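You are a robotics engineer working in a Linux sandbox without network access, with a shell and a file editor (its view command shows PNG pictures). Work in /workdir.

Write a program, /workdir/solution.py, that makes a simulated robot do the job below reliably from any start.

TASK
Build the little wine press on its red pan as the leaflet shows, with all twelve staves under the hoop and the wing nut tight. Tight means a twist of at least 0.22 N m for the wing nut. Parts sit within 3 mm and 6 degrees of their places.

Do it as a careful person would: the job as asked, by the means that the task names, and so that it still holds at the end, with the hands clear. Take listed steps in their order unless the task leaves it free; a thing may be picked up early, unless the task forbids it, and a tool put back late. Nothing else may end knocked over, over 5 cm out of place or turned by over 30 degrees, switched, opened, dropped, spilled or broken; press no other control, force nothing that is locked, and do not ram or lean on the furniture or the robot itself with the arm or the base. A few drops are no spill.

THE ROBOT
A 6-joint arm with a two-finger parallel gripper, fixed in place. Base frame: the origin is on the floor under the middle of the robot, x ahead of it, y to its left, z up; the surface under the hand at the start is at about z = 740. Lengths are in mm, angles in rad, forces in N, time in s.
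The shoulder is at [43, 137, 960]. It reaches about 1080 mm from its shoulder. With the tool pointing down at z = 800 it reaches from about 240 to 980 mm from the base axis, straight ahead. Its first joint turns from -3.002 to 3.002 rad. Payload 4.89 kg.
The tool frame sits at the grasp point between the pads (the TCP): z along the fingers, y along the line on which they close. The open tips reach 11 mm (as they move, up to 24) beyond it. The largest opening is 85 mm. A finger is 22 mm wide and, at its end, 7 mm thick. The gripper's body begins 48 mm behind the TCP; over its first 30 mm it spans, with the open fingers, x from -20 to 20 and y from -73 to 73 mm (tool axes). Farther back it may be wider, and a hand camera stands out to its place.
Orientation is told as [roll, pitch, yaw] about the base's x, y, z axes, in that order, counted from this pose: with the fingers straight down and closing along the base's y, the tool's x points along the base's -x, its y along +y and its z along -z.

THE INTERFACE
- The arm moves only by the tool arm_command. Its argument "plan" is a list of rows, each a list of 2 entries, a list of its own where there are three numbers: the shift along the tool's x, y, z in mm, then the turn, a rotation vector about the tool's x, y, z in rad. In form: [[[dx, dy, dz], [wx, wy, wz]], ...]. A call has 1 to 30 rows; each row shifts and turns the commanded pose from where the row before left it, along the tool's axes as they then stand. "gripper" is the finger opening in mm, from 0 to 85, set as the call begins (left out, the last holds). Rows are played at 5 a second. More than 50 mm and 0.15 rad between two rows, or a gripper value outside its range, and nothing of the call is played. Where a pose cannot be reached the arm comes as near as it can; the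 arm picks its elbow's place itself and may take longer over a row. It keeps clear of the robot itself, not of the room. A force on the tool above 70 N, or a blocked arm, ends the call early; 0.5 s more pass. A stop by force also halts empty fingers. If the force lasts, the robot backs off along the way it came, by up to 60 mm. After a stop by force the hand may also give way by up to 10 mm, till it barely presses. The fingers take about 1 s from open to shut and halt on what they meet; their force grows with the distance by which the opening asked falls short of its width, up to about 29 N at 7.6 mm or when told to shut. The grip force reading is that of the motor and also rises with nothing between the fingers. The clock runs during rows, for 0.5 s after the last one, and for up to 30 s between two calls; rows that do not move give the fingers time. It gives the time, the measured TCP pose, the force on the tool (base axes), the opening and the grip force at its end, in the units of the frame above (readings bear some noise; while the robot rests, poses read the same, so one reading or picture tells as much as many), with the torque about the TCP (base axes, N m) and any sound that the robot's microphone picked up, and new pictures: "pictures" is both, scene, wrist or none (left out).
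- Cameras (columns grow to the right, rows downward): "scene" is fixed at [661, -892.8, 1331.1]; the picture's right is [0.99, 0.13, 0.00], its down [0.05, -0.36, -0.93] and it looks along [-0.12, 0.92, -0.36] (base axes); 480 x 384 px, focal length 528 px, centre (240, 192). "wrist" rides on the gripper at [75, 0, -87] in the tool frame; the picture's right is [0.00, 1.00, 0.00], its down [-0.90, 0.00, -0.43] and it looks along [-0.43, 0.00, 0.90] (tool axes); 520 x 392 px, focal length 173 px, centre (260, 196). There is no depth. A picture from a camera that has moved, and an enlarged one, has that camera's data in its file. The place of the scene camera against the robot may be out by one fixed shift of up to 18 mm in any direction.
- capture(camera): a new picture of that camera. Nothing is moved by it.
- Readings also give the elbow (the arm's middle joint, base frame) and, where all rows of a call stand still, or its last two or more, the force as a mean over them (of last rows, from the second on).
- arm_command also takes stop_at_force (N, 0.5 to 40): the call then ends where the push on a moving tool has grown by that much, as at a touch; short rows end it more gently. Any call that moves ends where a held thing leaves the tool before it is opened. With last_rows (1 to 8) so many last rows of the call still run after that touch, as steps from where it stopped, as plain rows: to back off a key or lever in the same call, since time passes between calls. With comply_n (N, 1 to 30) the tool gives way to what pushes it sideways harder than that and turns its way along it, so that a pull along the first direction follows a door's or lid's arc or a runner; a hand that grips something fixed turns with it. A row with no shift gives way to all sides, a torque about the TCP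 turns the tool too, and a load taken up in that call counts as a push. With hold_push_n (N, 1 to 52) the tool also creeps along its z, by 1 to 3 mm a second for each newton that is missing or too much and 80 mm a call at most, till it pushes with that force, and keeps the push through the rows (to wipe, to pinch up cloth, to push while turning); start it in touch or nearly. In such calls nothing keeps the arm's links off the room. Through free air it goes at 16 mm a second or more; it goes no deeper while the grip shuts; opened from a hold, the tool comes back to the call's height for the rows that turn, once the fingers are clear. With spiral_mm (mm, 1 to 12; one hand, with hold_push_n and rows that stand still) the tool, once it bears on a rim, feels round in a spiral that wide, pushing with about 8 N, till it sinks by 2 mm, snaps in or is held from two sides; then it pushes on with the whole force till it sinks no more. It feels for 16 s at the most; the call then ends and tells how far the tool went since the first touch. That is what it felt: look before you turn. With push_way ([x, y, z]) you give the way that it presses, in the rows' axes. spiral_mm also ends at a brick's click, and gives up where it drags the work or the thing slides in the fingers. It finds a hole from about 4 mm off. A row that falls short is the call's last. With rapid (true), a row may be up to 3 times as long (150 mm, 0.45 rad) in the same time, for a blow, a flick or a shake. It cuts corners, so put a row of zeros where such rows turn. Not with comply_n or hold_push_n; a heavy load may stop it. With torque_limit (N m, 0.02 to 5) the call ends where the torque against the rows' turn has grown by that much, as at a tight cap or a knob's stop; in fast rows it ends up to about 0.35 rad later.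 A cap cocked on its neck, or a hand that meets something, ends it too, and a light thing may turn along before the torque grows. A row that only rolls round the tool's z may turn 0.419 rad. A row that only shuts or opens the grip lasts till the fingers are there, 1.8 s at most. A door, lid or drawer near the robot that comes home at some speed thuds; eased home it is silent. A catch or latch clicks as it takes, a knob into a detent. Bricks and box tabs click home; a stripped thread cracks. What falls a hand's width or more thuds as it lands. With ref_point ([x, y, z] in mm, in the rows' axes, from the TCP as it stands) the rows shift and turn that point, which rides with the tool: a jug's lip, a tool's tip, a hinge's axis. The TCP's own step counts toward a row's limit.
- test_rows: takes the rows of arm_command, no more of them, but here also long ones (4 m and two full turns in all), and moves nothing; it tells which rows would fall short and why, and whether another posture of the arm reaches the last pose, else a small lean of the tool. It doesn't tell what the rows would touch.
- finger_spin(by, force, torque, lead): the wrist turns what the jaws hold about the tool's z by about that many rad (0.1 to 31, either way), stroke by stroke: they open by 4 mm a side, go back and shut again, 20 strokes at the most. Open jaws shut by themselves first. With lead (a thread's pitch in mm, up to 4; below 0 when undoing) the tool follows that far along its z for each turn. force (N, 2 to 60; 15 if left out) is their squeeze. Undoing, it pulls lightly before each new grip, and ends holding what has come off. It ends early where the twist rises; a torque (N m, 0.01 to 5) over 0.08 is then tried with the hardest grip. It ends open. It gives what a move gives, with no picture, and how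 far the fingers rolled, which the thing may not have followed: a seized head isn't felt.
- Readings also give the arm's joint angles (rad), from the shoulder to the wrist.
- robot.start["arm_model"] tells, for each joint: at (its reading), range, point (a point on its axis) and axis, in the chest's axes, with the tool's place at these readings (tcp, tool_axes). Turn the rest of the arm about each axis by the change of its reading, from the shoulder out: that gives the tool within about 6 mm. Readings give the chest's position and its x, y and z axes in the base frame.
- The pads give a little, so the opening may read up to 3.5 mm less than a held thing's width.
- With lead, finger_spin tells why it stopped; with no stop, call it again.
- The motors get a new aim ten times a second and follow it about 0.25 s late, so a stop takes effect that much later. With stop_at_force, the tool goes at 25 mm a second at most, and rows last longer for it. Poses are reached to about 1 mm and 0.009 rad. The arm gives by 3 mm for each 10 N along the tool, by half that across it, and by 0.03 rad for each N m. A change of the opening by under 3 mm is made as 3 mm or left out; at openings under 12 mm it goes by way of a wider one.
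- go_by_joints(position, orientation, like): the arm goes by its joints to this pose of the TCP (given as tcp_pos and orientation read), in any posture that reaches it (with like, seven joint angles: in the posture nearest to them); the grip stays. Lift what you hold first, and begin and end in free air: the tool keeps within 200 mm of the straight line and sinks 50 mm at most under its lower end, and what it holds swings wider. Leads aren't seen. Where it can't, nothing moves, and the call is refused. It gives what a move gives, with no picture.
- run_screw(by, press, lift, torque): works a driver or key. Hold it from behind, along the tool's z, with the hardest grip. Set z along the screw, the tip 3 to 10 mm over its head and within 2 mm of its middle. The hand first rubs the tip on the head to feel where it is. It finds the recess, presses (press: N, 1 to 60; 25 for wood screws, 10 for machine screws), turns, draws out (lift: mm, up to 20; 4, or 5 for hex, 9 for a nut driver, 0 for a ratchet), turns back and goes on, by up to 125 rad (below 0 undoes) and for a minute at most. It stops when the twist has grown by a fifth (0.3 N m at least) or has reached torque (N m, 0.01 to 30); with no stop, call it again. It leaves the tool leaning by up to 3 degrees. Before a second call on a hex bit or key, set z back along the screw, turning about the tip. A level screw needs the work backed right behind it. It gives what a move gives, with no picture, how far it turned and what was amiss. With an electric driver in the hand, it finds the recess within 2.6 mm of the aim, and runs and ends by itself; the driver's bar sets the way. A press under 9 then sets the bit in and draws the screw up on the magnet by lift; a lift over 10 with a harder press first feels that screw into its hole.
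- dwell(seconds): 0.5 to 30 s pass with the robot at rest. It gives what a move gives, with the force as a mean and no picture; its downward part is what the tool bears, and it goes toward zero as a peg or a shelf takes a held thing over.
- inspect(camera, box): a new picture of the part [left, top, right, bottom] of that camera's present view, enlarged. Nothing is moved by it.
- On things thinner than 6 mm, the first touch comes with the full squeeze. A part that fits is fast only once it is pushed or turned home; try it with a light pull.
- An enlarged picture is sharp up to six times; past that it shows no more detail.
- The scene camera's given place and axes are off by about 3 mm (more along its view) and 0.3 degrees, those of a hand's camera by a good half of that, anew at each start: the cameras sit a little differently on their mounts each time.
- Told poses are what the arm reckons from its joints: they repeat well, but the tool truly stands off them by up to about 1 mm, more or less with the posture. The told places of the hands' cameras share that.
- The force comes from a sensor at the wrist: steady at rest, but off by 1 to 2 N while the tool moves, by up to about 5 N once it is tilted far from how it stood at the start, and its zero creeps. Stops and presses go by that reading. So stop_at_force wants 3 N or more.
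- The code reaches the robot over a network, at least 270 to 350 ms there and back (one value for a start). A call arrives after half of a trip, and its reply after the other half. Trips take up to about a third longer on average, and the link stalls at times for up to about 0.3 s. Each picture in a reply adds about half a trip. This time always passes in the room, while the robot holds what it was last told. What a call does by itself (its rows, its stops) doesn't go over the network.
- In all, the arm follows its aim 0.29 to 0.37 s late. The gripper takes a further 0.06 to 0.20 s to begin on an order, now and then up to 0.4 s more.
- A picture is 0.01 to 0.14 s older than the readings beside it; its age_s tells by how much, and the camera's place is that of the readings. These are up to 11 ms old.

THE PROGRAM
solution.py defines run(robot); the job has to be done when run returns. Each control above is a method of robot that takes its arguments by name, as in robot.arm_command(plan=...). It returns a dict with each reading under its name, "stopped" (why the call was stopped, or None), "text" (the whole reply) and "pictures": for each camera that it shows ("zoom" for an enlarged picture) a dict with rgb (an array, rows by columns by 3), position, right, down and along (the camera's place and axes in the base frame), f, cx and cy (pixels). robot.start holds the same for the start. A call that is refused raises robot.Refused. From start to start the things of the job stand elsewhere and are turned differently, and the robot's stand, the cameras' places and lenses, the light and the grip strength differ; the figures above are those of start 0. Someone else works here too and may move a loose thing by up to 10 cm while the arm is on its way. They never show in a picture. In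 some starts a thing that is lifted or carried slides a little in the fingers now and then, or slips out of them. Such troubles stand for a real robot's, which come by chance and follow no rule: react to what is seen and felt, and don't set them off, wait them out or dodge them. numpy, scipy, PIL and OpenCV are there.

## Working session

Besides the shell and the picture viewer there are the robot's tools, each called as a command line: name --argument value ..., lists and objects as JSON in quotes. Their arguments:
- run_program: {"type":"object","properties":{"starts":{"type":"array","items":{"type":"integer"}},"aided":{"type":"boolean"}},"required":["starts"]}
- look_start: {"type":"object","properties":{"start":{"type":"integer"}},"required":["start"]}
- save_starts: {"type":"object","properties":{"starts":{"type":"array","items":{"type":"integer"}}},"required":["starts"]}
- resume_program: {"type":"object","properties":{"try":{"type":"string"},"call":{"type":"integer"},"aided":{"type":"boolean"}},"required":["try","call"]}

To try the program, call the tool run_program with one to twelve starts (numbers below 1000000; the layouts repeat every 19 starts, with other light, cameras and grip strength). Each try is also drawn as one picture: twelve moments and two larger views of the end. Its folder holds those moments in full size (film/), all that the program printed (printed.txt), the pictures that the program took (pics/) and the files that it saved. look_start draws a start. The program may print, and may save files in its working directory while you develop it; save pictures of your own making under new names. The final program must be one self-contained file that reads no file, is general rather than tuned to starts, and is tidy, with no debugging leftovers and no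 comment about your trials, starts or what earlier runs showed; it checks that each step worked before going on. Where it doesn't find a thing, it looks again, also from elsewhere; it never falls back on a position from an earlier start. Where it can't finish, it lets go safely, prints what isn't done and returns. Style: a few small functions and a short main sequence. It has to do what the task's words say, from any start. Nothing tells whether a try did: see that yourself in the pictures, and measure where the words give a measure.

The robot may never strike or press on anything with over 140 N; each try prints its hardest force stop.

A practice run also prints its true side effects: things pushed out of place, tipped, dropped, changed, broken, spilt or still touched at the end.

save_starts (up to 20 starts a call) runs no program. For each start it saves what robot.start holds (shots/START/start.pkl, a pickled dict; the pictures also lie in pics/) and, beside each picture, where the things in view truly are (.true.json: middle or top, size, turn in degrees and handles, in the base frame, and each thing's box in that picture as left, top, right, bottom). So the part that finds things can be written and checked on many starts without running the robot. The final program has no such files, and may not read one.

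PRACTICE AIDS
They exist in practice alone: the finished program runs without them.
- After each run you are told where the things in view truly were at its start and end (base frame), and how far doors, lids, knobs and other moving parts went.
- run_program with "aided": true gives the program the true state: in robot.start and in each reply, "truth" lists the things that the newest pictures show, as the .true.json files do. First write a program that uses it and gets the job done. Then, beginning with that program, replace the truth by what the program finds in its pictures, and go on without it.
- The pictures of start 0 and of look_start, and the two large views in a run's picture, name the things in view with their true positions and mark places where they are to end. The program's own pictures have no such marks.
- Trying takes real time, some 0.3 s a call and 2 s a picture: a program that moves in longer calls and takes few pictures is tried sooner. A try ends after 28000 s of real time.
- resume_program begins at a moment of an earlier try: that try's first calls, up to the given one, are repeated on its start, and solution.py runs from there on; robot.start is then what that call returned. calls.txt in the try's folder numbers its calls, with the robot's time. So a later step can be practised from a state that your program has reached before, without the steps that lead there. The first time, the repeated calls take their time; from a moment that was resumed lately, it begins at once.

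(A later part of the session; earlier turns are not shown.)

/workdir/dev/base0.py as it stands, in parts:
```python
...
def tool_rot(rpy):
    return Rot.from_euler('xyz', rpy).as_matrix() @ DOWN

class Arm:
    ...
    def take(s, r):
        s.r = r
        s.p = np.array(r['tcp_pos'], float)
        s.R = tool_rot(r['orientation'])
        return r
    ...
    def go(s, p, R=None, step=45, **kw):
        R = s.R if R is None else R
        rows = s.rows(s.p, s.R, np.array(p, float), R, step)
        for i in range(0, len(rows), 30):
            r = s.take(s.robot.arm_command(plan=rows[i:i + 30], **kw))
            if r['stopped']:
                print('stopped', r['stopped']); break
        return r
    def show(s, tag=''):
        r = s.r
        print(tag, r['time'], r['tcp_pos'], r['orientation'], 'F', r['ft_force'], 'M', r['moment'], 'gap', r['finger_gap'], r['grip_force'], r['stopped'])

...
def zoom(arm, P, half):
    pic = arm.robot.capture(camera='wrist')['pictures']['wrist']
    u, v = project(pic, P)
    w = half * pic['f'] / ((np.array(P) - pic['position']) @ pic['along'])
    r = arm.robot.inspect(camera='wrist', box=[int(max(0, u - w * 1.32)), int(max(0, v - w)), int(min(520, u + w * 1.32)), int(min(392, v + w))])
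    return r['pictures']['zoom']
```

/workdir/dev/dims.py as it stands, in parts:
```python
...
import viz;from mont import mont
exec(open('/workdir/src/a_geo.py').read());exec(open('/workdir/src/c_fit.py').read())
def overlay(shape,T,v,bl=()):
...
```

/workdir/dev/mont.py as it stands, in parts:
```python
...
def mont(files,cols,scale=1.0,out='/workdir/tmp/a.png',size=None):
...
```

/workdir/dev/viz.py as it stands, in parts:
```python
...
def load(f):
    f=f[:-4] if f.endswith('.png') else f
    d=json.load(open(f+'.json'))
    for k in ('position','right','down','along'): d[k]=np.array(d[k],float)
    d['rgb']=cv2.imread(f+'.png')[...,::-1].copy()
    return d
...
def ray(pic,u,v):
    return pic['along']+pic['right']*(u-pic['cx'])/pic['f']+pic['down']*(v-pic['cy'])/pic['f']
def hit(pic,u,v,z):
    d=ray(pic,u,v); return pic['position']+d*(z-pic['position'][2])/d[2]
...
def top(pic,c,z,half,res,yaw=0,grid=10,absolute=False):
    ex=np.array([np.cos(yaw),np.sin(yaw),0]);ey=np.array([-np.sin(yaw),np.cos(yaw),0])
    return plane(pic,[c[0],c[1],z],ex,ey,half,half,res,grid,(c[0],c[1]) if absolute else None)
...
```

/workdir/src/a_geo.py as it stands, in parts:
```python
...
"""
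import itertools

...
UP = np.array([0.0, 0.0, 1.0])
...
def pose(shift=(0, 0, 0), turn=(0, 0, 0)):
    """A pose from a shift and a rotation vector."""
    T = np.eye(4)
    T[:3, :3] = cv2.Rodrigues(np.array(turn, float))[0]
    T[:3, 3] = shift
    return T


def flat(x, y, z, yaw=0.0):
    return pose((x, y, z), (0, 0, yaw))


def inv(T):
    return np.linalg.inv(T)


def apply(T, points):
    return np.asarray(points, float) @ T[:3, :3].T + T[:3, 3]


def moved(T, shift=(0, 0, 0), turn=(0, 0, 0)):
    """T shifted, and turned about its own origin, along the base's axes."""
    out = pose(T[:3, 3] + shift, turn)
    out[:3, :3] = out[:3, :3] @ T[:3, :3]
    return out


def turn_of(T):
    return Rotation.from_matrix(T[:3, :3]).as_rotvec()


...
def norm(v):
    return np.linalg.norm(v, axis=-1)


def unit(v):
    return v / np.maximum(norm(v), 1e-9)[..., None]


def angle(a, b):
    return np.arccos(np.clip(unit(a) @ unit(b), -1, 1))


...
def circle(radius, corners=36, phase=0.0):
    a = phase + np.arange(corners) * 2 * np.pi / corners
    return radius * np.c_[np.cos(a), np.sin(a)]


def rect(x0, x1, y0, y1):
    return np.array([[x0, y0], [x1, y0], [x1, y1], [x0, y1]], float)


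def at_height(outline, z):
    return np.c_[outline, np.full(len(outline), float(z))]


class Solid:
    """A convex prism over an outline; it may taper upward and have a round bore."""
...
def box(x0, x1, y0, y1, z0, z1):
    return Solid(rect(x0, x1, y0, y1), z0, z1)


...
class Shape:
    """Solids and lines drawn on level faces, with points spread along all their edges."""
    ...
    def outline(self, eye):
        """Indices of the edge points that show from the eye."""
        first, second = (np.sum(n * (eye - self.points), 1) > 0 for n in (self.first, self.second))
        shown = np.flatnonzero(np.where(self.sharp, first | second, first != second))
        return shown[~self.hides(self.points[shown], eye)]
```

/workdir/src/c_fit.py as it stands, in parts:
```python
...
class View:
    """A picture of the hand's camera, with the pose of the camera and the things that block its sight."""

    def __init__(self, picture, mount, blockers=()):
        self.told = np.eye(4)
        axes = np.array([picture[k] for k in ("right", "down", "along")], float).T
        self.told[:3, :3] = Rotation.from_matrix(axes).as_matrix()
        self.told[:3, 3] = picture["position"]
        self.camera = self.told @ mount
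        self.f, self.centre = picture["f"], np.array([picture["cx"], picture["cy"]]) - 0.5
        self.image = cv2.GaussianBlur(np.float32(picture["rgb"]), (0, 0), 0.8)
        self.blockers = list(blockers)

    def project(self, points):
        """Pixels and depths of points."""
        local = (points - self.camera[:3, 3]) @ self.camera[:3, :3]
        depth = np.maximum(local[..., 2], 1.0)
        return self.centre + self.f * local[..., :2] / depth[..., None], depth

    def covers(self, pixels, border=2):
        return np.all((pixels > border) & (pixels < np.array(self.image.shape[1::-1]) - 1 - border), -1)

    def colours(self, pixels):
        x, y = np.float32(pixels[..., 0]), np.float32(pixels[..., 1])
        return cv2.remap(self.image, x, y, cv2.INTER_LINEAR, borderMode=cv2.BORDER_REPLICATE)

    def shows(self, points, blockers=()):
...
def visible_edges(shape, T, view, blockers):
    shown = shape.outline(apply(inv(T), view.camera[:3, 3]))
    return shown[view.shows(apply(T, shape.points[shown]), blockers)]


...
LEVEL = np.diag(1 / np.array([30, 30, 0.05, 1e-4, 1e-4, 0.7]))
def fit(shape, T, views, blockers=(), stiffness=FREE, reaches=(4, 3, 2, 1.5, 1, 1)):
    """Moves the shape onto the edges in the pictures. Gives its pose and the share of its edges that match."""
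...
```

View /workdir/tmp/a.png

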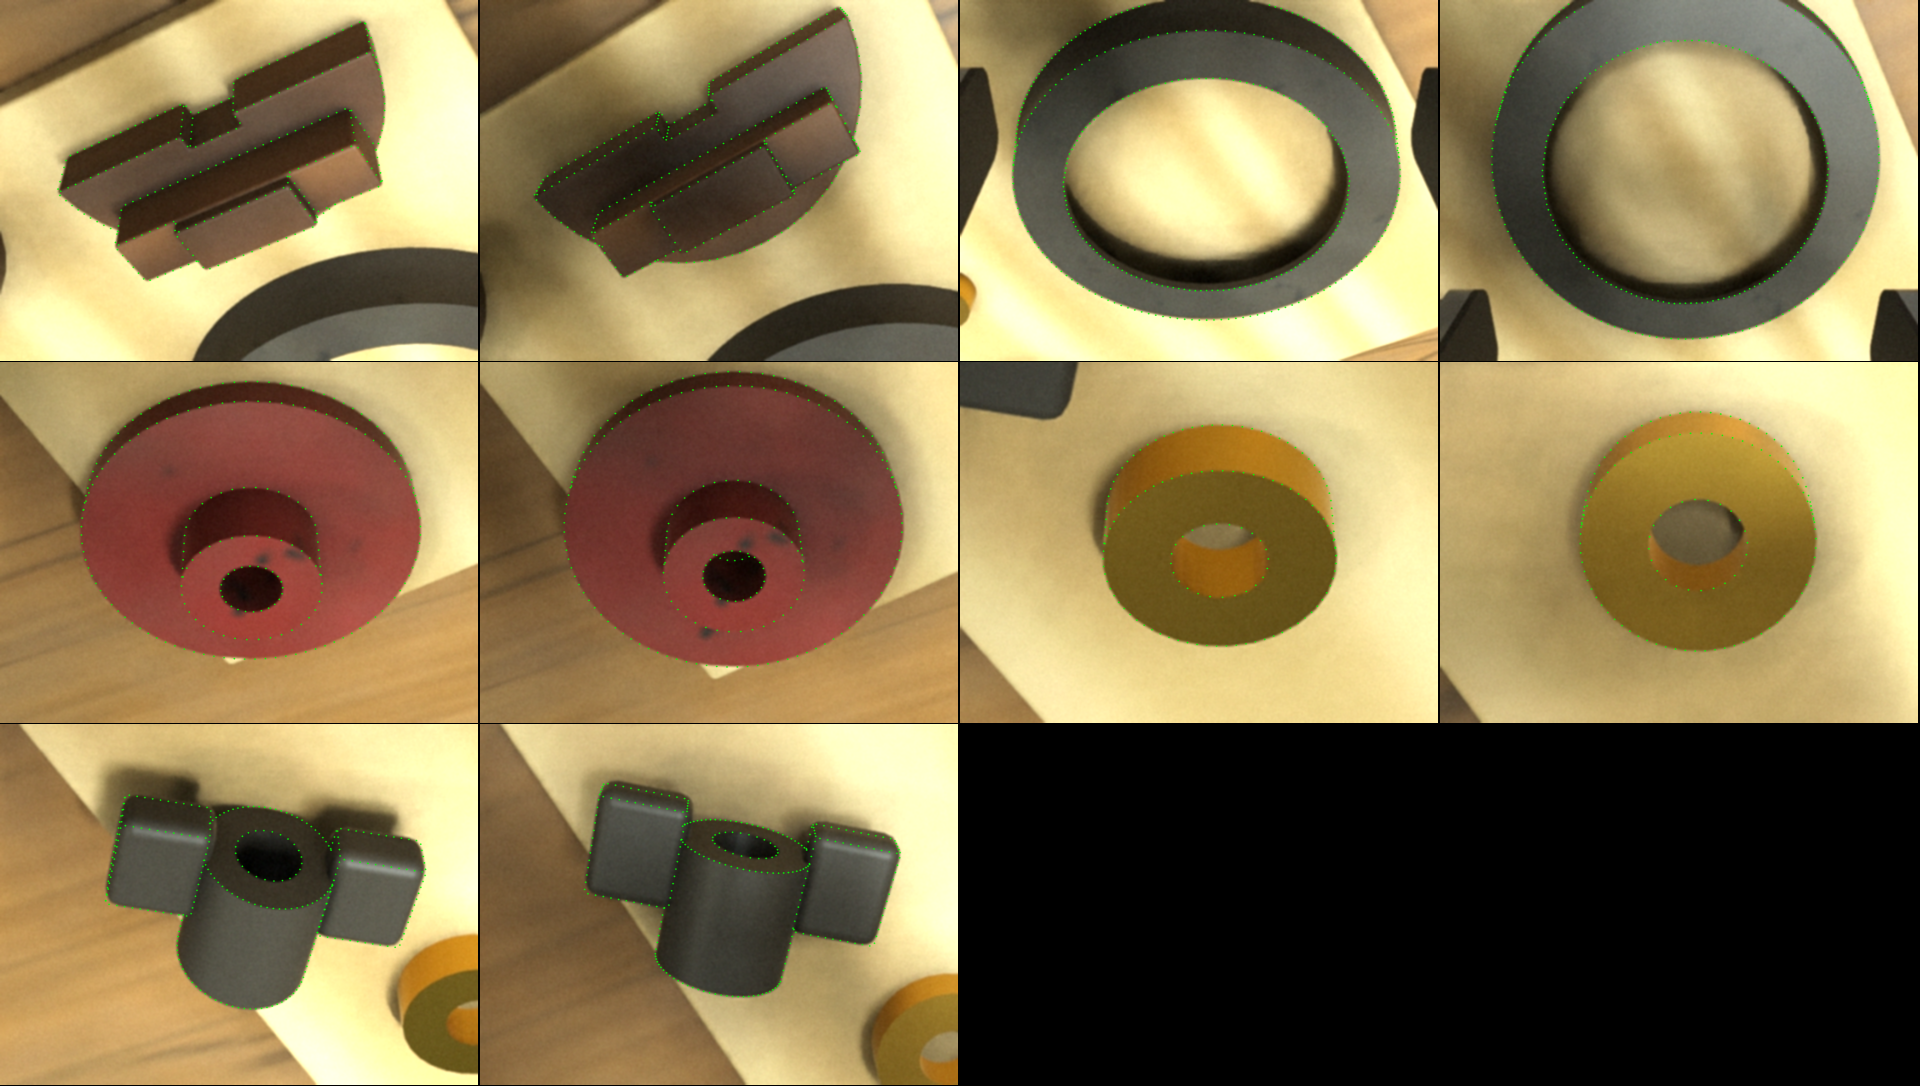

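```bash
cd /workdir
cat dev/base0.py > solution.py; cat >> solution.py <<'EOF'
def run(robot):
    a = Arm(robot)
    a.go([480,-20,900],tool_rot([0,0,0]),gripper=0); a.show()
    def seq(row,n,f):
        o=[]
        for i in range(n):
            a.take(robot.arm_command(plan=[row])); o.append(f())
        print(row,o)
    seq([[0.3,0,0],[0,0,0]],12,lambda:a.p[0].item())
    seq([[-0.3,0,0],[0,0,0]],8,lambda:a.p[0].item())
    seq([[0,0.3,0],[0,0,0]],8,lambda:a.p[1].item())
    seq([[0,1.3,0],[0,0,0]],6,lambda:a.p[1].item())
    seq([[0,0,0.3],[0,0,0]],8,lambda:a.p[2].item())
    seq([[0,0,0],[0,0.003,0]],10,lambda:a.r['orientation'][1])
    seq([[0,0,0],[0,0,0.003]],10,lambda:a.r['orientation'][2])
    a.show()
    a.go([480,-20,790],tool_rot([0,0,0])); a.show()
    for st,F in ((5,5),(1,5)):
        a.take(robot.arm_command(plan=[[[0,0,st],[0,0,0]]]*30,stop_at_force=F)); a.show('touch')
        a.take(robot.arm_command(plan=[[[0,0,0],[0,0,0]]]*2)); a.show('still')
        a.take(robot.arm_command(plan=[[[0,0,-10],[0,0,0]]])); a.show('up10')
    a.take(robot.arm_command(plan=[[[0,0,0],[0,0,0]]]*15,hold_push_n=10)); a.show('push');print(a.r['text'][:200])
    a.take(robot.arm_command(plan=[[[0,0,-10],[0,0,0]]])); a.show('up10')
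    print(robot.test_rows(plan=[[[-600,0,0],[0,0,0]]]))
EOF
```

```text
(no output)
```

run_program --starts '[2]'

```text
start 2: the program ran to its end; ended at 93 s after 73 calls; force stops 0; side effects: none; picture: runs/010_start2/film.png
truly, at the start (base frame, mm): press pan middle [627.0, -148.0, 810.0], turned 96.0 degrees; oak stave middle [746.0, 268.0, 792.0], turned -92.0 degrees; oak stave middle [744.0, 203.0, 792.0], turned -92.0 degrees; oak stave middle [742.0, 138.0, 792.0], turned -92.0 degrees; oak stave middle [740.0, 73.0, 792.0], turned -92.0 degrees; oak stave middle [681.0, 270.0, 792.0], turned -92.0 degrees; oak stave middle [679.0, 205.0, 792.0], turned -92.0 degrees; oak stave middle [677.0, 140.0, 792.0], turned -92.0 degrees; oak stave middle [675.0, 75.0, 792.0], turned -92.0 degrees; oak stave middle [616.0, 272.0, 792.0], turned -92.0 degrees; oak stave middle [614.0, 207.0, 792.0], turned -92.0 degrees; oak stave middle [612.0, 142.0, 792.0], turned -92.0 degrees; oak stave middle [610.0, 77.0, 792.0], turned -92.0 degrees; half-moon board middle [468.0, -375.0, 766.0], turned 152.0 degrees; pale block middle [558.0, 142.0, 759.0], turned -6.0 degrees; half-moon board middle [458.0, -526.0, 765.0], turned -109.0 degrees
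truly, at the end (base frame, mm): press pan middle [627.0, -148.0, 810.0], turned 96.0 degrees; oak stave middle [746.0, 268.0, 792.0], turned -92.0 degrees; oak stave middle [744.0, 203.0, 792.0], turned -92.0 degrees; oak stave middle [742.0, 138.0, 792.0], turned -92.0 degrees; oak stave middle [740.0, 73.0, 792.0], turned -92.0 degrees; oak stave middle [681.0, 270.0, 792.0], turned -92.0 degrees; oak stave middle [679.0, 205.0, 792.0], turned -92.0 degrees; oak stave middle [677.0, 140.0, 792.0], turned -92.0 degrees; oak stave middle [675.0, 75.0, 792.0], turned -92.0 degrees; oak stave middle [616.0, 272.0, 792.0], turned -92.0 degrees; oak stave middle [614.0, 207.0, 792.0], turned -92.0 degrees; oak stave middle [612.0, 142.0, 792.0], turned -92.0 degrees; oak stave middle [610.0, 77.0, 792.0], turned -92.0 degrees; half-moon board middle [468.0, -375.0, 766.0], turned 152.0 degrees; pale block middle [558.0, 142.0, 759.0], turned -6.0 degrees; half-moon board middle [458.0, -526.0, 765.0], turned -109.0 degrees
, 476.5, 476.5]
[[-0.3, 0, 0], [0, 0, 0]] [476.5, 476.5, 477.4, 477.4, 477.4, 477.4, 478.4, 478.4]
[[0, 0.3, 0], [0, 0, 0]] [-20.5, -19.6, -19.6, -19.6, -18.7, -18.7, -18.7, -18.3]
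[[0, 1.3, 0], [0, 0, 0]] [-16.3, -15.0, -14.0, -13.0, -11.8, -9.8]
[[0, 0, 0.3], [0, 0, 0]] [900.4, 899.3, 899.3, 899.3, 898.5, 898.5, 898.5, 897.5]
[[0, 0, 0], [0, 0.003, 0]] [0.002, 0.002, 0.01, 0.01, 0.01, 0.019, 0.019, 0.023, 0.03, 0.03]
[[0, 0, 0], [0, 0, 0.003]] [0.0, -0.009, -0.009, -0.009, -0.017, -0.017, -0.017, -0.026, -0.026, -0.026]
 75.1 [479.0, -9.9, 897.6] [-0.002, 0.03, -0.026] F [0.0, 0.2, -0.5] M [-0.02, 0.01, 0.01] gap 0.0 17.9 None
 76.7 [479.4, -19.8, 790.7] [-0.002, 0.002, -0.001] F [0.5, 0.1, -0.1] M [0.0, 0.08, 0.01] gap 0.0 18.4 None
touch 79.0 [479.8, -19.7, 763.9] [-0.002, 0.0, -0.001] F [-0.1, 0.3, 0.9] M [0.0, 0.03, 0.02] gap 0.0 18.5 stopped in row 8: the force on the tool changed by as much as was asked; the commanded pose now lies on the row's line, as far along as the tool got
still 80.4 [479.8, -19.7, 763.9] [-0.002, 0.0, -0.001] F [0.2, 0.2, 0.4] M [-0.01, 0.02, 0.02] gap 0.0 18.4 None
up10 81.5 [479.6, -19.6, 773.9] [-0.002, 0.0, -0.001] F [0.4, -0.1, -0.4] M [0.04, 0.07, 0.01] gap 0.0 18.5 None
touch 84.9 [480.0, -19.9, 763.8] [-0.002, 0.0, -0.001] F [0.1, -0.1, -0.1] M [0.03, 0.01, 0.02] gap 0.0 18.4 stopped in row 13: the force on the tool changed by as much as was asked; the commanded pose now lies on the row's line, as far along as the tool got
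still 86.3 [480.0, -19.9, 763.8] [-0.002, 0.0, -0.001] F [0.1, 0.1, 0.2] M [0.0, 0.01, 0.01] gap 0.0 18.7 None
up10 87.5 [479.6, -19.8, 774.3] [-0.002, 0.0, -0.001] F [0.2, 0.5, -0.4] M [-0.06, 0.03, 0.0] gap 0.0 18.4 None
push 91.5 [479.8, -19.7, 763.7] [-0.003, -0.002, -0.001] F [-0.5, 0.8, 10.8] M [-0.05, 0.04, 0.02] gap 0.0 18.4 None
time: 91.5
tcp_pos: [479.8, -19.7, 763.7]
orientation: [-0.003, -0.002, -0.001]
ft_force: [-0.5, 0.8, 10.8]
mean force: [-0.08, 0.58, 8.09]
moment: [-0.05, 0.04, 0.02]
finger_gap: 0.0
grip_force: 18.4
up10 92.7 [479.6, -19.5, 770.5] [-0.002, 0.0, -0.001] F [0.0, 0.3, -0.2] M [-0.02, 0.0, 0.02] gap 0.0 18.6 None
{'stopped': None, 'text': 'would fall short: row 1 (row 1: joint 3 at its end (1 is at the shoulder); short by 94.0 mm and 0.0 rad; no clear posture reaches the last pose from here)', 'would fall short': 'row 1 (row 1: joint 3 at its end (1 is at the shoulder); short by 94.0 mm and 0.0 rad; no clear posture reaches the last pose from here)', 'pictures': {}}
```

```bash
cd /workdir; cat runs/010_start2/printed.txt | cut -c1-400 | head -12
```

```text
 2.1 [479.6, -19.9, 900.3] [0.0, 0.002, 0.0] F [0.3, -0.3, 0.2] M [0.04, 0.04, 0.02] gap 0.0 18.3 None
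[[0.3, 0, 0], [0, 0, 0]] [479.6, 479.6, 479.6, 478.3, 478.3, 478.3, 477.6, 477.6, 477.6, 477.6, 476.5, 476.5]
[[-0.3, 0, 0], [0, 0, 0]] [476.5, 476.5, 477.4, 477.4, 477.4, 477.4, 478.4, 478.4]
[[0, 0.3, 0], [0, 0, 0]] [-20.5, -19.6, -19.6, -19.6, -18.7, -18.7, -18.7, -18.3]
[[0, 1.3, 0], [0, 0, 0]] [-16.3, -15.0, -14.0, -13.0, -11.8, -9.8]
[[0, 0, 0.3], [0, 0, 0]] [900.4, 899.3, 899.3, 899.3, 898.5, 898.5, 898.5, 897.5]
[[0, 0, 0], [0, 0.003, 0]] [0.002, 0.002, 0.01, 0.01, 0.01, 0.019, 0.019, 0.023, 0.03, 0.03]
[[0, 0, 0], [0, 0, 0.003]] [0.0, -0.009, -0.009, -0.009, -0.017, -0.017, -0.017, -0.026, -0.026, -0.026]
 75.1 [479.0, -9.9, 897.6] [-0.002, 0.03, -0.026] F [0.0, 0.2, -0.5] M [-0.02, 0.01, 0.01] gap 0.0 17.9 None
 76.7 [479.4, -19.8, 790.7] [-0.002, 0.002, -0.001] F [0.5, 0.1, -0.1] M [0.0, 0.08, 0.01] gap 0.0 18.4 None
touch 79.0 [479.8, -19.7, 763.9] [-0.002, 0.0, -0.001] F [-0.1, 0.3, 0.9] M [0.0, 0.03, 0.02] gap 0.0 18.5 stopped in row 8: the force on the tool changed by as much as was asked; the commanded pose now lies on the row's line, as far along as the tool got
still 80.4 [479.8, -19.7, 763.9] [-0.002, 0.0, -0.001] F [0.2, 0.2, 0.4] M [-0.01, 0.02, 0.02] gap 0.0 18.4 None
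```

```bash
cd /workdir
cat > tmp/t.py <<'EOF'
exec(open('/workdir/dev/dims.py').read())
I=[]
for s,ids in ((12,(1,2)),(2,(1,3))):
    d=glob.glob(f'runs/00[678]_start{s}')[0] if 0 else __import__('glob').glob(f'runs/00[678]_start{s}')[0]
    f=sorted(__import__('glob').glob(d+'/pics/*zoom.png'))
    if s==2:
        I.append(viz.top(viz.load(f[1]),(600,-410),750,230,0.8,grid=50,absolute=True))
        I.append(viz.top(viz.load(f[3]),(610,170),750,230,0.8,grid=50,absolute=True))
p=viz.load('runs/004_start2/pics/017_wrist');I.append(viz.top(p,(1000,-150),740,400,1.39,grid=100,absolute=True))
mont(I,3)
a=viz.load('shots/2/pics/000_scene');b=viz.load('runs/004_start2/pics/017_wrist')
for uv in [(335,77),(444,114),(289,167),(397,228)]:
    d=viz.ray(a,*uv)
    print(uv,[np.round(viz.hit(a,*uv,z)).tolist() for z in (745,980,1020,1060)])
EOF
python3 tmp/t.py
```

```text
(335, 77) [[1497.0, 883.0, 745.0], [1081.0, 198.0, 980.0], [1010.0, 81.0, 1020.0], [939.0, -36.0, 1060.0]]
(444, 114) [[1647.0, 293.0, 745.0], [1183.0, -204.0, 980.0], [1104.0, -288.0, 1020.0], [1025.0, -373.0, 1060.0]]
(289, 167) [[873.0, 82.0, 745.0], [657.0, -347.0, 980.0], [620.0, -420.0, 1020.0], [583.0, -493.0, 1060.0]]
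(397, 228) [[979.0, -337.0, 745.0], [729.0, -632.0, 980.0], [686.0, -682.0, 1020.0], [643.0, -733.0, 1060.0]]
```

View /workdir/tmp/a.png

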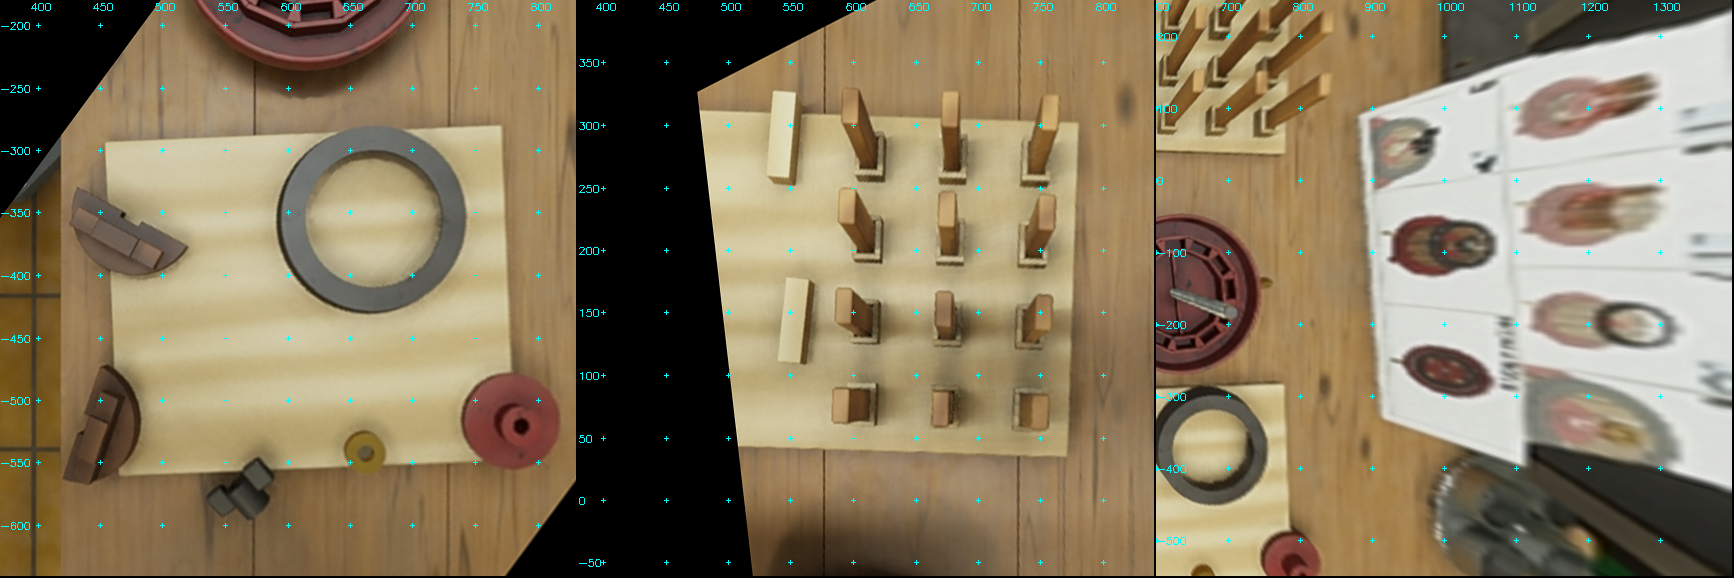

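```bash
cd /workdir
cat > src/b_parts.py <<'EOF'


# ---------------------------------------------------------------- the kit

FLOOR, POCKET_TOP, SPINDLE_TOP, POCKET_RADIUS = 35.0, 51.0, 141.0, 60.0
BOARD_THICKNESS = 10.0


def pan_shape():
    walls = [at_height(circle(r / np.cos(np.pi / 12), 12, np.pi / 12), POCKET_TOP) for r in (50.6, 69.8)]
    pocket = at_height(rect(POCKET_RADIUS - 6.65, POCKET_RADIUS + 6.65, -12.6, 12.6), POCKET_TOP)
    pockets = [apply(flat(0, 0, 0, k * np.pi / 6), pocket) for k in range(12)]
    spindle = [Solid(circle(6, 24), FLOOR, SPINDLE_TOP - 1), Solid(circle(6, 24), SPINDLE_TOP - 1, SPINDLE_TOP, 5 / 6)]
    return Shape(spindle, walls + pockets + [at_height(circle(96.3, 72), POCKET_TOP - 2)])


def moon_shape():
    start = np.arcsin(8 / 49)
    a = np.linspace(start, np.pi - start, 21)
    ear = np.array([[8.1, 3], [48.9, 3], [49 * np.cos(start), 8], [8.1, 8]])
    return Shape([Solid(49 * np.c_[np.cos(a), np.sin(a)], 0, 14), Solid(ear, 0, 14), Solid((ear * [-1, 1])[::-1], 0, 14),
                  box(-35.8, 35.8, 16.3, 32, 14, 27.8), box(-16.7, 16.7, 16.3, 32, 27.8, 31.8)])


PAN = pan_shape()
RIB_AND_SPOUT = Shape([box(-4.5, 4.5, -125, -98, 30, 36)], [at_height(rect(s, s + 38, -1.5, 1.5), FLOOR + 7) for s in (-47, 9)])
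BOARD = Shape([box(-158, 158, -134, 134, 0, BOARD_THICKNESS)], step=4)
SOCKET = Shape([box(-15.5, 15.5, -9.5, 9.5, 0, 16)])


def fingertip(gap):
    """How far the tips reach beyond the TCP at this opening."""
    return np.sqrt(57.5 ** 2 - (gap / 2 - 5.5) ** 2) - 33.3


def grips(point, across, width, bite, leans, way=-UP, cost=0.0):
    """Grasps that close along `across` round a point `bite` mm behind the tips, leaning about that line."""
    found = []
    for side, lean in itertools.product((1, -1), np.radians(leans)):
        y = side * np.array(across, float)
        T = np.eye(4)
        T[:3, :3] = np.c_[np.cross(y, way), y, way]
        T[:3, 3] = point
        T = T @ pose(turn=(0, lean, 0)) @ pose((0, 0, bite - fingertip(width) - 11 * abs(np.sin(lean))))
        found.append(Grip(T, width, cost + abs(lean)))
    return found


class Grip:
    """The tool's pose in a part's frame, the width that it closes on, and how little it is liked."""

    def __init__(self, tool, width, cost):
        self.tool, self.width, self.cost = tool, width, cost


class Kind:
    """A sort of part: its shape, the turns that leave it alike, its grasps, and the ways it can lie."""

    def __init__(self, name, shape, twins, grasps, rests=()):
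        self.name, self.shape = name, shape
        self.twins = [pose(turn=t) if len(t) == 3 else t for t in twins]
        self.grasps = sorted(grasps, key=lambda g: g.cost)
        self.round = len(twins) > 20 and name != "washer" or name == "washer"
        self.rests = [np.eye(4)] + [pose(turn=t) for t in rests]


def spins(count):
    return [flat(0, 0, 0, 2 * np.pi * k / count) for k in range(count)]


def both(first, second):
    return [a @ b for a in first for b in second]


X, Y = (1, 0, 0), (0, 1, 0)
OVER = [np.eye(4), pose(turn=(np.pi, 0, 0))]
LEANS = (0, 8, -8, 16, -16, 24, -24, 32, -32)
STEEP = (40, -40, 50, -50, 58, -58, 66, -66)

MOON = Kind("half-moon board", moon_shape(), spins(1),
            grips((0, 25.5, 22), X, 72, 4, LEANS)
            + [g for x in (-24, 24) for g in grips((x, 24.2, 22), Y, 16, 4, LEANS, cost=0.5)],
            [(np.pi / 2, 0, 0), (np.pi * 0.8, 0, 0), (np.pi * 1.15, 0, 0)])
BLOCK = Kind("pale block", Shape([box(-9, 9, -33, 33, -9, 9)]),
             both(OVER, [pose(turn=(0, k * np.pi / 2, 0)) for k in range(4)]),
             grips((0, 0, 0), Y, 66, 5, LEANS)
             + [g for y in (0, 12, 24) for g in grips((0, y, 0), X, 18, 3, LEANS, cost=0.5)],
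             [(np.pi / 2, 0, 0)])
PLATE = Kind("red plate", Shape([Solid(circle(37.8, 48), 0, 7, bore=6.7), Solid(circle(15), 7, 21, bore=6.7)]), spins(24),
             grips((0, 0, 14), Y, 30, 5, LEANS), [(np.pi, 0, 0)])
STAVE = Kind("oak stave", Shape([box(-6, 6, -12, 12, -42.5, 42.5)]), both(OVER, spins(2)),
             grips((0, 0, 34), X, 12, 12, LEANS + STEEP) + grips((0, 0, 34), Y, 24, 7, LEANS + STEEP, cost=0.3),
             [(0, np.pi / 2, 0), (np.pi / 2, 0, 0)])
HOOP = Kind("hoop", Shape([Solid(circle(74.9, 72), 0, 16.5, 71.4 / 74.9, bore=53)]), spins(24),
            grips((0, 63.5, 10), Y, 21, 7, LEANS), [(np.pi, 0, 0)])
WASHER = Kind("brass washer", Shape([Solid(circle(16), -4.5, 4.5, bore=6.7)], step=1.5), both(OVER, spins(24)),
              grips((0, 0, 0), Y, 32, 2.7, LEANS), [(np.pi / 2, 0, 0)])
NUT = Kind("wing nut", Shape([Solid(circle(13), 0, 26, bore=6.5), box(12, 28.8, -4.2, 4.2, 11.8, 31.7),
                              box(-28.8, -12, -4.2, 4.2, 11.8, 31.7)], step=1.5), spins(2),
           grips((0, 0, 22), X, 58, 8, LEANS + STEEP), [(np.pi / 2, 0, 0), (np.pi, 0, 0)])
EOF
cat > src/d_find.py <<'EOF'


# ---------------------------------------------------------------- searching for things

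class EdgeMap:
    """The edges that several pictures agree on, in level layers over a patch of the table."""

    def __init__(self, views, low, high, cell):
        self.views, self.low, self.cell, self.layers = views, np.array(low, float), cell, {}
        x, y = (np.arange(a, b, cell) for a, b in zip(low, high))
        self.grid = np.stack(np.meshgrid(x, y), -1)
        self.pitch = 2 * cell

    def layer(self, level):
        """Edge directions at one height, as complex numbers of twice the angle and of size 0 to 1."""
        if level not in self.layers:
            points = np.dstack([self.grid, np.full(self.grid.shape[:2], level * self.pitch)])
            total, count = 0.0, 0.0
            for view in self.views:
                pixels = view.project(points)[0]
                seen = view.covers(pixels) & view.uncovered(pixels)
                image = np.log(view.colours(pixels, self.cell) + 25)
                gx, gy = (cv2.Sobel(image, cv2.CV_32F, *d, scale=1 / 8) for d in ((1, 0), (0, 1)))
                cos, sin, power = (cv2.GaussianBlur(np.sum(a, 2), (0, 0), 0.7) for a in (gx * gx - gy * gy, 2 * gx * gy, gx * gx + gy * gy))
                strongest = cv2.dilate(power, np.ones((3, 3)))
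                total = total + seen * (cos + 1j * sin) / (0.5 * power + 0.5 * strongest + 0.015 ** 2)
                count = count + seen
            self.layers[level] = np.complex64(total / np.maximum(count, 1.3))
        return self.layers[level]

    def score(self, points, tangents):
        """For each cell, how well these edges match with the origin over it."""
        margin = int(np.abs(points[:, :2]).max() / self.cell) + 2
        rows, columns = self.grid.shape[:2]
        total = np.zeros((rows + 2 * margin, columns + 2 * margin), np.complex64)
        phases = np.complex64(-np.exp(-2j * np.arctan2(tangents[:, 1], tangents[:, 0])))
        for (x, y), z, phase in zip(margin - np.int32(np.round(points[:, :2] / self.cell)), points[:, 2], phases):
            total[y:y + rows, x:x + columns] += self.layer(int(round(z / self.pitch))) * phase
        return total.real[margin:-margin, margin:-margin] / (len(points) + 3)

    def search(self, shape, poses, count):
        """The best places for a shape that takes one of these turns and heights, as (score, pose)."""
        best, which = np.full(self.grid.shape[:2], -1.0), np.zeros(self.grid.shape[:2], int)
        for k, T in enumerate(poses):
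            score = self.score(*top_edges(shape, T))
            which[score > best] = k
            best = np.maximum(best, score)
        peaks = np.argwhere(best == ndimage.maximum_filter(best, int(14 / self.cell) | 1))
        peaks = sorted(map(tuple, peaks), key=lambda cell: -best[cell])[:count]
        return [(best[cell], moved(poses[which[cell]], (*self.grid[cell], 0))) for cell in peaks]


def top_edges(shape, T, most=70):
    """Points and directions of the edges that show from straight above."""
    up = T[2, :3]
    shown = shape.outline(shape.middle + 1e4 * up)
    facing = np.maximum(shape.first[shown] @ up, shape.second[shown] @ up) > 0.3
    shown = shown[(facing | ~shape.sharp[shown]) & (np.abs(shape.tangents[shown] @ up) < 0.6)]
    shown = shown[np.unique(np.linspace(0, len(shown) - 1, most).astype(int))]
    return apply(T, shape.points[shown]), shape.tangents[shown] @ T[:3, :3].T


def resting(shape, rest, ground, yaws):
    """Poses with the shape's middle over the origin, lying in this way on the ground."""
    middle = apply(rest, shape.middle)
    lying = moved(rest, (-middle[0], -middle[1], ground - apply(rest, shape.points)[:, 2].min()))
    return [flat(0, 0, 0, yaw) @ lying for yaw in yaws]
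EOF
python3 - <<'EOF'
import re
s=open('/workdir/src/c_fit.py').read()
s=s.replace('''    def colours(self, pixels):
        x, y = np.float32(pixels[..., 0]), np.float32(pixels[..., 1])
        return cv2.remap(self.image, x, y, cv2.INTER_LINEAR, borderMode=cv2.BORDER_REPLICATE)
''','''    def colours(self, pixels, image=None):
        x, y = np.float32(pixels[..., 0]), np.float32(pixels[..., 1])
        return cv2.remap(self.image if image is None else image, x, y, cv2.INTER_LINEAR, borderMode=cv2.BORDER_REPLICATE)
''')
s=s.replace('''    def __init__(self, picture, mount, blockers=()):''','''    def __init__(self, picture, mount, hand=None):''')
s=s.replace('''        self.blockers = list(blockers)
''','''        self.blockers = [hand] if hand else []
        self.open = np.ones(self.image.shape[:2], np.float32)
        for solid in hand[0].solids if hand else []:
            corners = self.project(apply(hand[1], np.vstack([solid.low, solid.high])))[0]
            cv2.fillConvexPoly(self.open, cv2.convexHull(np.int32(np.clip(corners, -2e4, 2e4))), 0)
''')
open('/workdir/src/c_fit.py','w').write(s)
s=open('/workdir/src/d_find.py').read()
s=s.replace("view.covers(pixels) & view.uncovered(pixels)","view.covers(pixels) & (view.colours(pixels, view.open) > 0.5)").replace("view.colours(pixels, self.cell)","view.colours(pixels)")
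open('/workdir/src/d_find.py','w').write(s)
EOF
cat > src/e_arm.py <<'EOF'


# ---------------------------------------------------------------- the arm

DOWN = np.diag([-1.0, 1.0, -1.0, 1.0])
CAMERA = np.array([75.0, 0.0, -87.0])
OPEN = 85.0


def hand_boxes(gap):
    """The hand as boxes (x0, x1, y0, y1, z0, z1) in the tool frame; the last three lie behind the camera's sight."""
    tip, y = fingertip(gap), gap / 2
    finger = [(-11, 11, y, y + 7.5, tip - 38, tip), (-8, 8, y, y + 13, tip - 38, tip - 8),
              (-14, 14, y + 1, y + 22, tip - 50, tip - 36), (-20, 20, y + 1, y + 32, -70, tip - 44)]
    mirrored = [(x0, x1, -y1, -y0, z0, z1) for x0, x1, y0, y1, z0, z1 in finger]
    return np.array(finger + mirrored + [(-20, 20, -73, 73, -80, -48), (-64, 38, -75, 75, -125, -78),
                                         (-43, 43, -43, 43, -240, -100), (38, 100, -16, 16, -130, -79)], float)


@functools.lru_cache(None)
def hand_shape(gap):
    return Shape([box(*b) for b in hand_boxes(gap)[:-3]], step=50)


class Reach:
    """Where the arm's joints stand for a pose of the tool, with the elbow up."""

    def __init__(self, start):
        model = start["arm_model"]
        points, side = np.array(model["point"]) + start["chest position"], np.array(model["axis"][1])
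        self.shoulder = points[0]
        self.upper, self.fore = (norm(np.cross(points[b] - points[a], side)) for a, b in ((1, 3), (3, 4)))
        self.offset = (points[5] - points[0]) @ side
        self.wrist = abs((points[6] - points[5]) @ np.array(model["axis"][5]))
        self.tool = (np.array(model["tcp"]) + start["chest position"] - points[5]) @ np.array(model["tool_axes"][2])

    def wrist_axes(self, position, way):
        """The wrist's middle, the direction of the elbow's axis, and that of the wrist's second axis."""
        middle = position - self.tool * way
        x, y = (middle - self.shoulder)[:2]
        heading = np.arctan2(y, x) - np.arcsin(min(1.0, self.offset / np.hypot(x, y)))
        side = np.array([-np.sin(heading), np.cos(heading), 0])
        return middle, side, unit(np.cross(way, side))

    def span(self, position, way):
        middle, side, axis = self.wrist_axes(position, way)
        return middle - self.wrist * axis - self.offset * side - self.shoulder

    def roll(self, T):
        axis = self.wrist_axes(T[:3, 3], T[:3, 2])[2]
        return np.arctan2(axis @ T[:3, 1], -axis @ T[:3, 0])

    def allows(self, T):
        side = self.wrist_axes(T[:3, 3], T[:3, 2])[1]
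        stretch = norm(self.span(T[:3, 3], T[:3, 2]))
        return 230 < stretch < self.upper + self.fore - 12 and abs(self.roll(T)) < 2.95 and abs(side @ T[:3, 2]) < 0.93

    def leaning(self, position, way):
        """The tool's direction, leaned outward as far as it takes to reach the position."""
        axis = np.cross(-UP, unit((position - self.shoulder) * [1, 1, 0]))
        for _ in range(80):
            if norm(self.span(position, way)) < self.upper + self.fore - 12:
                break
            way = pose(turn=0.01 * axis)[:3, :3] @ way
        return way

    def tool_pose(self, position, way, roll):
        way = self.leaning(position, unit(way))
        x = -self.wrist_axes(position, way)[2]
        T = pose(position)
        T[:3, :3] = np.c_[x, np.cross(way, x), way]
        return T @ flat(0, 0, 0, roll)

    def links(self, T):
        """Middles of balls of 65 mm radius that hold the wrist and the forearm."""
        middle, side, axis = self.wrist_axes(T[:3, 3], T[:3, 2])
        span = self.span(T[:3, 3], T[:3, 2])
        along = (self.upper ** 2 - self.fore ** 2 + span @ span) / (2 * norm(span))
        elbow = unit(span) * along + np.cross(unit(span), side) * np.sqrt(max(0.0, self.upper ** 2 - along ** 2))
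        bend = middle - self.wrist * axis
        forearm = self.shoulder + np.linspace(span, elbow, 6)
        return np.vstack([middle, (middle + bend) / 2, bend, (bend + forearm[0]) / 2, forearm])

    def between(self, A, B, step=35.0):
        """Poses on the straight way from A to B, the last one included, starting and ending softly."""
        rolls = self.roll(A), self.roll(B)
        size = max(norm(B[:3, 3] - A[:3, 3]) / step, (abs(rolls[1] - rolls[0]) + angle(A[:3, 2], B[:3, 2])) / 0.12)
        weights = np.ones(int(np.ceil(size)) + 1)
        weights[[0, -1]] = 0.5
        shares = np.cumsum(weights) / weights.sum()
        return [self.tool_pose(*((1 - s) * a + s * b for a, b in ((A[:3, 3], B[:3, 3]), (A[:3, 2], B[:3, 2]), rolls)))
                for s in shares]


class Arm:
    """Sends poses as rows, and keeps track of where the tool is and where it is told to be."""

    def __init__(self, robot):
        self.robot, self.reach, self.mount = robot, Reach(robot.start), np.eye(4)
        self.read(robot.start)
        self.aim = self.at
        picture = robot.start["pictures"]["wrist"]
        self.camera = inv(self.at) @ View(picture, self.mount).told
        self.f, self.size = picture["f"], np.array(picture["rgb"].shape[1::-1])

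    def read(self, reply):
        self.reply, self.gap, self.stopped = reply, reply["finger_gap"], reply["stopped"]
        self.at = pose(reply["tcp_pos"], Rotation.from_euler("xyz", reply["orientation"]).as_rotvec()) @ DOWN

    def send(self, poses, **options):
        steps = [inv(a) @ b for a, b in zip([self.aim] + poses, poses)]
        self.read(self.robot.arm_command(plan=[[s[:3, 3].tolist(), turn_of(s).tolist()] for s in steps], **options))
        miss = inv(poses[-1]) @ self.at
        close = not self.stopped and norm(miss[:3, 3]) < 1.3 and norm(turn_of(miss)) < 0.012
        self.aim = poses[-1] @ pose(0.25 * miss[:3, 3], 0.25 * turn_of(miss)) if close else self.at

    def follow(self, poses, **options):
        """Goes through the poses; false where the move was stopped."""
        fine, last = [], self.aim
        for T in poses:
            shift, turn = T[:3, 3] - last[:3, 3], turn_of(T @ inv(last))
            count = int(max(norm(shift) / 48, norm(turn) / 0.145)) + 1
            fine += [moved(last, shift * k / count, turn * k / count) for k in range(1, count + 1)]
            last = T
        for k in range(0, len(fine), 30):
            self.send(fine[k:k + 30], **options)
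            if self.stopped:
                break
        return not self.stopped

    def line(self, T, step=20.0, **options):
        count = int(norm(T[:3, 3] - self.aim[:3, 3]) / step) + 1
        shift, turn = T[:3, 3] - self.aim[:3, 3], turn_of(T @ inv(self.aim))
        return self.follow([moved(self.aim, shift * k / count, turn * k / count) for k in range(1, count + 1)], **options)

    def jaws(self, gap):
        self.send([self.aim] * 3, gripper=float(np.clip(gap, 0, OPEN)))

    def view(self, picture):
        return View(picture, self.mount, (hand_shape(round(self.gap)), self.at))

    def look(self, points=None, window=None):
        """A picture enlarged round these points, or to this window of the camera's whole view."""
        if window is None:
            local = apply(inv(self.at @ self.camera), points)
            pixels = self.size / 2 + self.f * local[:, :2] / np.maximum(local[:, 2:], 20)
            middle = np.clip((pixels.min(0) + pixels.max(0)) / 2, 0, self.size)
            half = self.size / 2 * np.clip(np.max((np.ptp(pixels, axis=0) + 6) / self.size), 1 / 6, 1)
            middle = np.clip(middle, half, self.size - half)
            window = [*(middle - half), *(middle + half)]
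        return self.view(self.robot.inspect(camera="wrist", box=[int(round(v)) for v in window])["pictures"]["zoom"])
EOF
sed -i 's/^import itertools$/import functools\nimport itertools/' src/a_geo.py
cat > dev/lib.py <<'EOF'
import sys,glob,pickle,json,time;sys.path.insert(0,'/workdir/dev')
import viz;from mont import mont
for _f in sorted(glob.glob('/workdir/src/*.py')): exec(compile(open(_f).read(),_f,'exec'))
def overlay(shape,T,v,bl=(),im=None,col=(0,255,0)):
    if im is None: im=cv2.resize(np.uint8(np.clip(v.image[...,::-1]*1.2,0,255)),None,fx=2,fy=2,interpolation=cv2.INTER_CUBIC)
    sh=visible_edges(shape,T,v,bl)
    for p in v.project(apply(T,shape.points[sh]))[0]: cv2.circle(im,tuple(np.int32((p*2+0.5)*8)),10,col,-1,cv2.LINE_AA,3)
    return im
def truth(s):
    return json.load(open(f'/workdir/shots/{s%19}/pics/000_scene.true.json'))['things']
def true_pan(s):
    t=truth(s)[0];y=np.radians(t['yaw']);return flat(t['centre'][0]-15*np.sin(y),t['centre'][1]+15*np.cos(y),740,y)
class FakeRobot:
    def __init__(s,n): s.start=pickle.load(open(f'/workdir/shots/{n}/start.pkl','rb'))
EOF
cat > tmp/t.py <<'EOF'
exec(open('/workdir/dev/lib.py').read())
for s in range(19):
    r=FakeRobot(s);a=Arm(r);v=a.view(r.start['pictures']['wrist'])
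    t0=time.time();c=v.camera[:2,3]
    E=EdgeMap([v],c-600,c+600,3)
    res=E.search(PAN,[flat(0,0,740,y) for y in (0,.17,.35)],3)
    out=[]
    for sc,T in res:
        T,sh=fit(PAN,T,[v],stiffness=LEVEL,reaches=(6,4,3));out.append('%.2f %.2f d=%.0f'%(sc,sh,norm(T[:3,3]-true_pan(s)[:3,3])))
    print(s,out,'%.1fs'%(time.time()-t0),np.round(a.camera[:3,3],1),round(a.reach.roll(a.at),3),r.start['joint angles'][6])
print(vars(a.reach),a.reach.links(a.at).round(),r.start['elbow'])
EOF
python3 tmp/t.py
```

```text
0 ['0.33 0.61 d=1', '0.28 0.25 d=221', '0.25 0.34 d=18'] 0.2s [ 74.9   0.3 -86.2] 0.125 0.126
1 ['0.31 0.45 d=4', '0.28 0.19 d=241', '0.26 0.26 d=10'] 0.2s [ 75.1  -0.1 -85.7] -1.407 -1.407
2 ['0.30 0.52 d=6', '0.29 0.27 d=187', '0.27 0.30 d=14'] 0.2s [ 75.6  -0.3 -85.8] -0.176 -0.175
3 ['0.28 0.30 d=179', '0.26 0.29 d=192', '0.25 0.56 d=4'] 0.2s [ 75.5  -0.1 -85.9] 0.945 0.946
4 ['0.19 0.12 d=487', '0.19 0.25 d=27', '0.18 0.52 d=3'] 0.2s [ 75.2   0.1 -86.3] -0.947 -0.948
5 ['0.28 0.52 d=6', '0.23 0.32 d=30', '0.23 0.29 d=24'] 0.2s [ 74.5  -0.5 -86. ] 0.744 0.744
6 ['0.29 0.26 d=259', '0.23 0.18 d=276', '0.23 0.18 d=280'] 0.2s [ 75.3   0.3 -86.1] -1.079 -1.079
7 ['0.33 0.52 d=4', '0.31 0.27 d=232', '0.26 0.25 d=14'] 0.2s [ 74.9  -0.6 -86.4] 0.455 0.454
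8 ['0.34 0.45 d=3', '0.29 0.20 d=253', '0.27 0.23 d=18'] 0.2s [ 75.    0.5 -86.3] 0.377 0.377
9 ['0.29 0.46 d=10', '0.24 0.31 d=34', '0.22 0.16 d=299'] 0.2s [ 75.   -0.5 -86.4] 0.571 0.571
10 ['0.27 0.50 d=5', '0.23 0.27 d=20', '0.22 0.35 d=22'] 0.2s [ 75.2  -0.3 -86.7] -0.608 -0.607
11 ['0.31 0.52 d=5', '0.30 0.26 d=248', '0.25 0.27 d=28'] 0.2s [ 74.7   0.4 -86.1] -1.144 -1.143
12 ['0.34 0.64 d=3', '0.28 0.37 d=21', '0.25 0.33 d=33'] 0.2s [ 74.9   0.6 -86.5] 0.135 0.136
13 ['0.31 0.55 d=4', '0.28 0.22 d=257', '0.23 0.28 d=26'] 0.2s [ 74.9  -0.5 -86. ] -0.647 -0.648
14 ['0.31 0.60 d=2', '0.26 0.37 d=18', '0.23 0.35 d=22'] 0.2s [ 74.9  -0.4 -86.3] 0.693 0.695
15 ['0.25 0.24 d=236', '0.24 0.47 d=3', '0.24 0.22 d=230'] 0.2s [ 74.8  -0.2 -85.9] -0.874 -0.874
16 ['0.21 0.19 d=537', '0.21 0.22 d=389', '0.20 0.22 d=397'] 0.2s [ 75.1   0.3 -86. ] 1.356 1.356
17 ['0.34 0.43 d=1', '0.30 0.23 d=240', '0.24 0.22 d=27'] 0.2s [ 74.6  -0.1 -86.4] 0.075 0.075
18 ['0.28 0.28 d=24', '0.27 0.53 d=6', '0.25 0.30 d=22'] 0.2s [ 74.6   0.3 -85.8] -1.857 -1.857
{'shoulder': array([ 59.9,   0. , 960.1]), 'upper': np.float64(424.9716658137897), 'fore': np.float64(391.96827552285515), 'offset': np.float64(134.03629999999998), 'wrist': np.float64(100.03054999999998), 'tool': np.float64(242.0312399999999)} [[  27. -585. 1347.]
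 [  42. -537. 1347.]
 [  56. -489. 1347.]
 [  -9. -470. 1347.]
 [ -73. -451. 1347.]
 [ -51. -376. 1353.]
 [ -29. -301. 1360.]
 [  -7. -226. 1366.]
 [  15. -151. 1372.]
 [  38.  -76. 1378.]] [44.1, -78.0, 1378.0]
```

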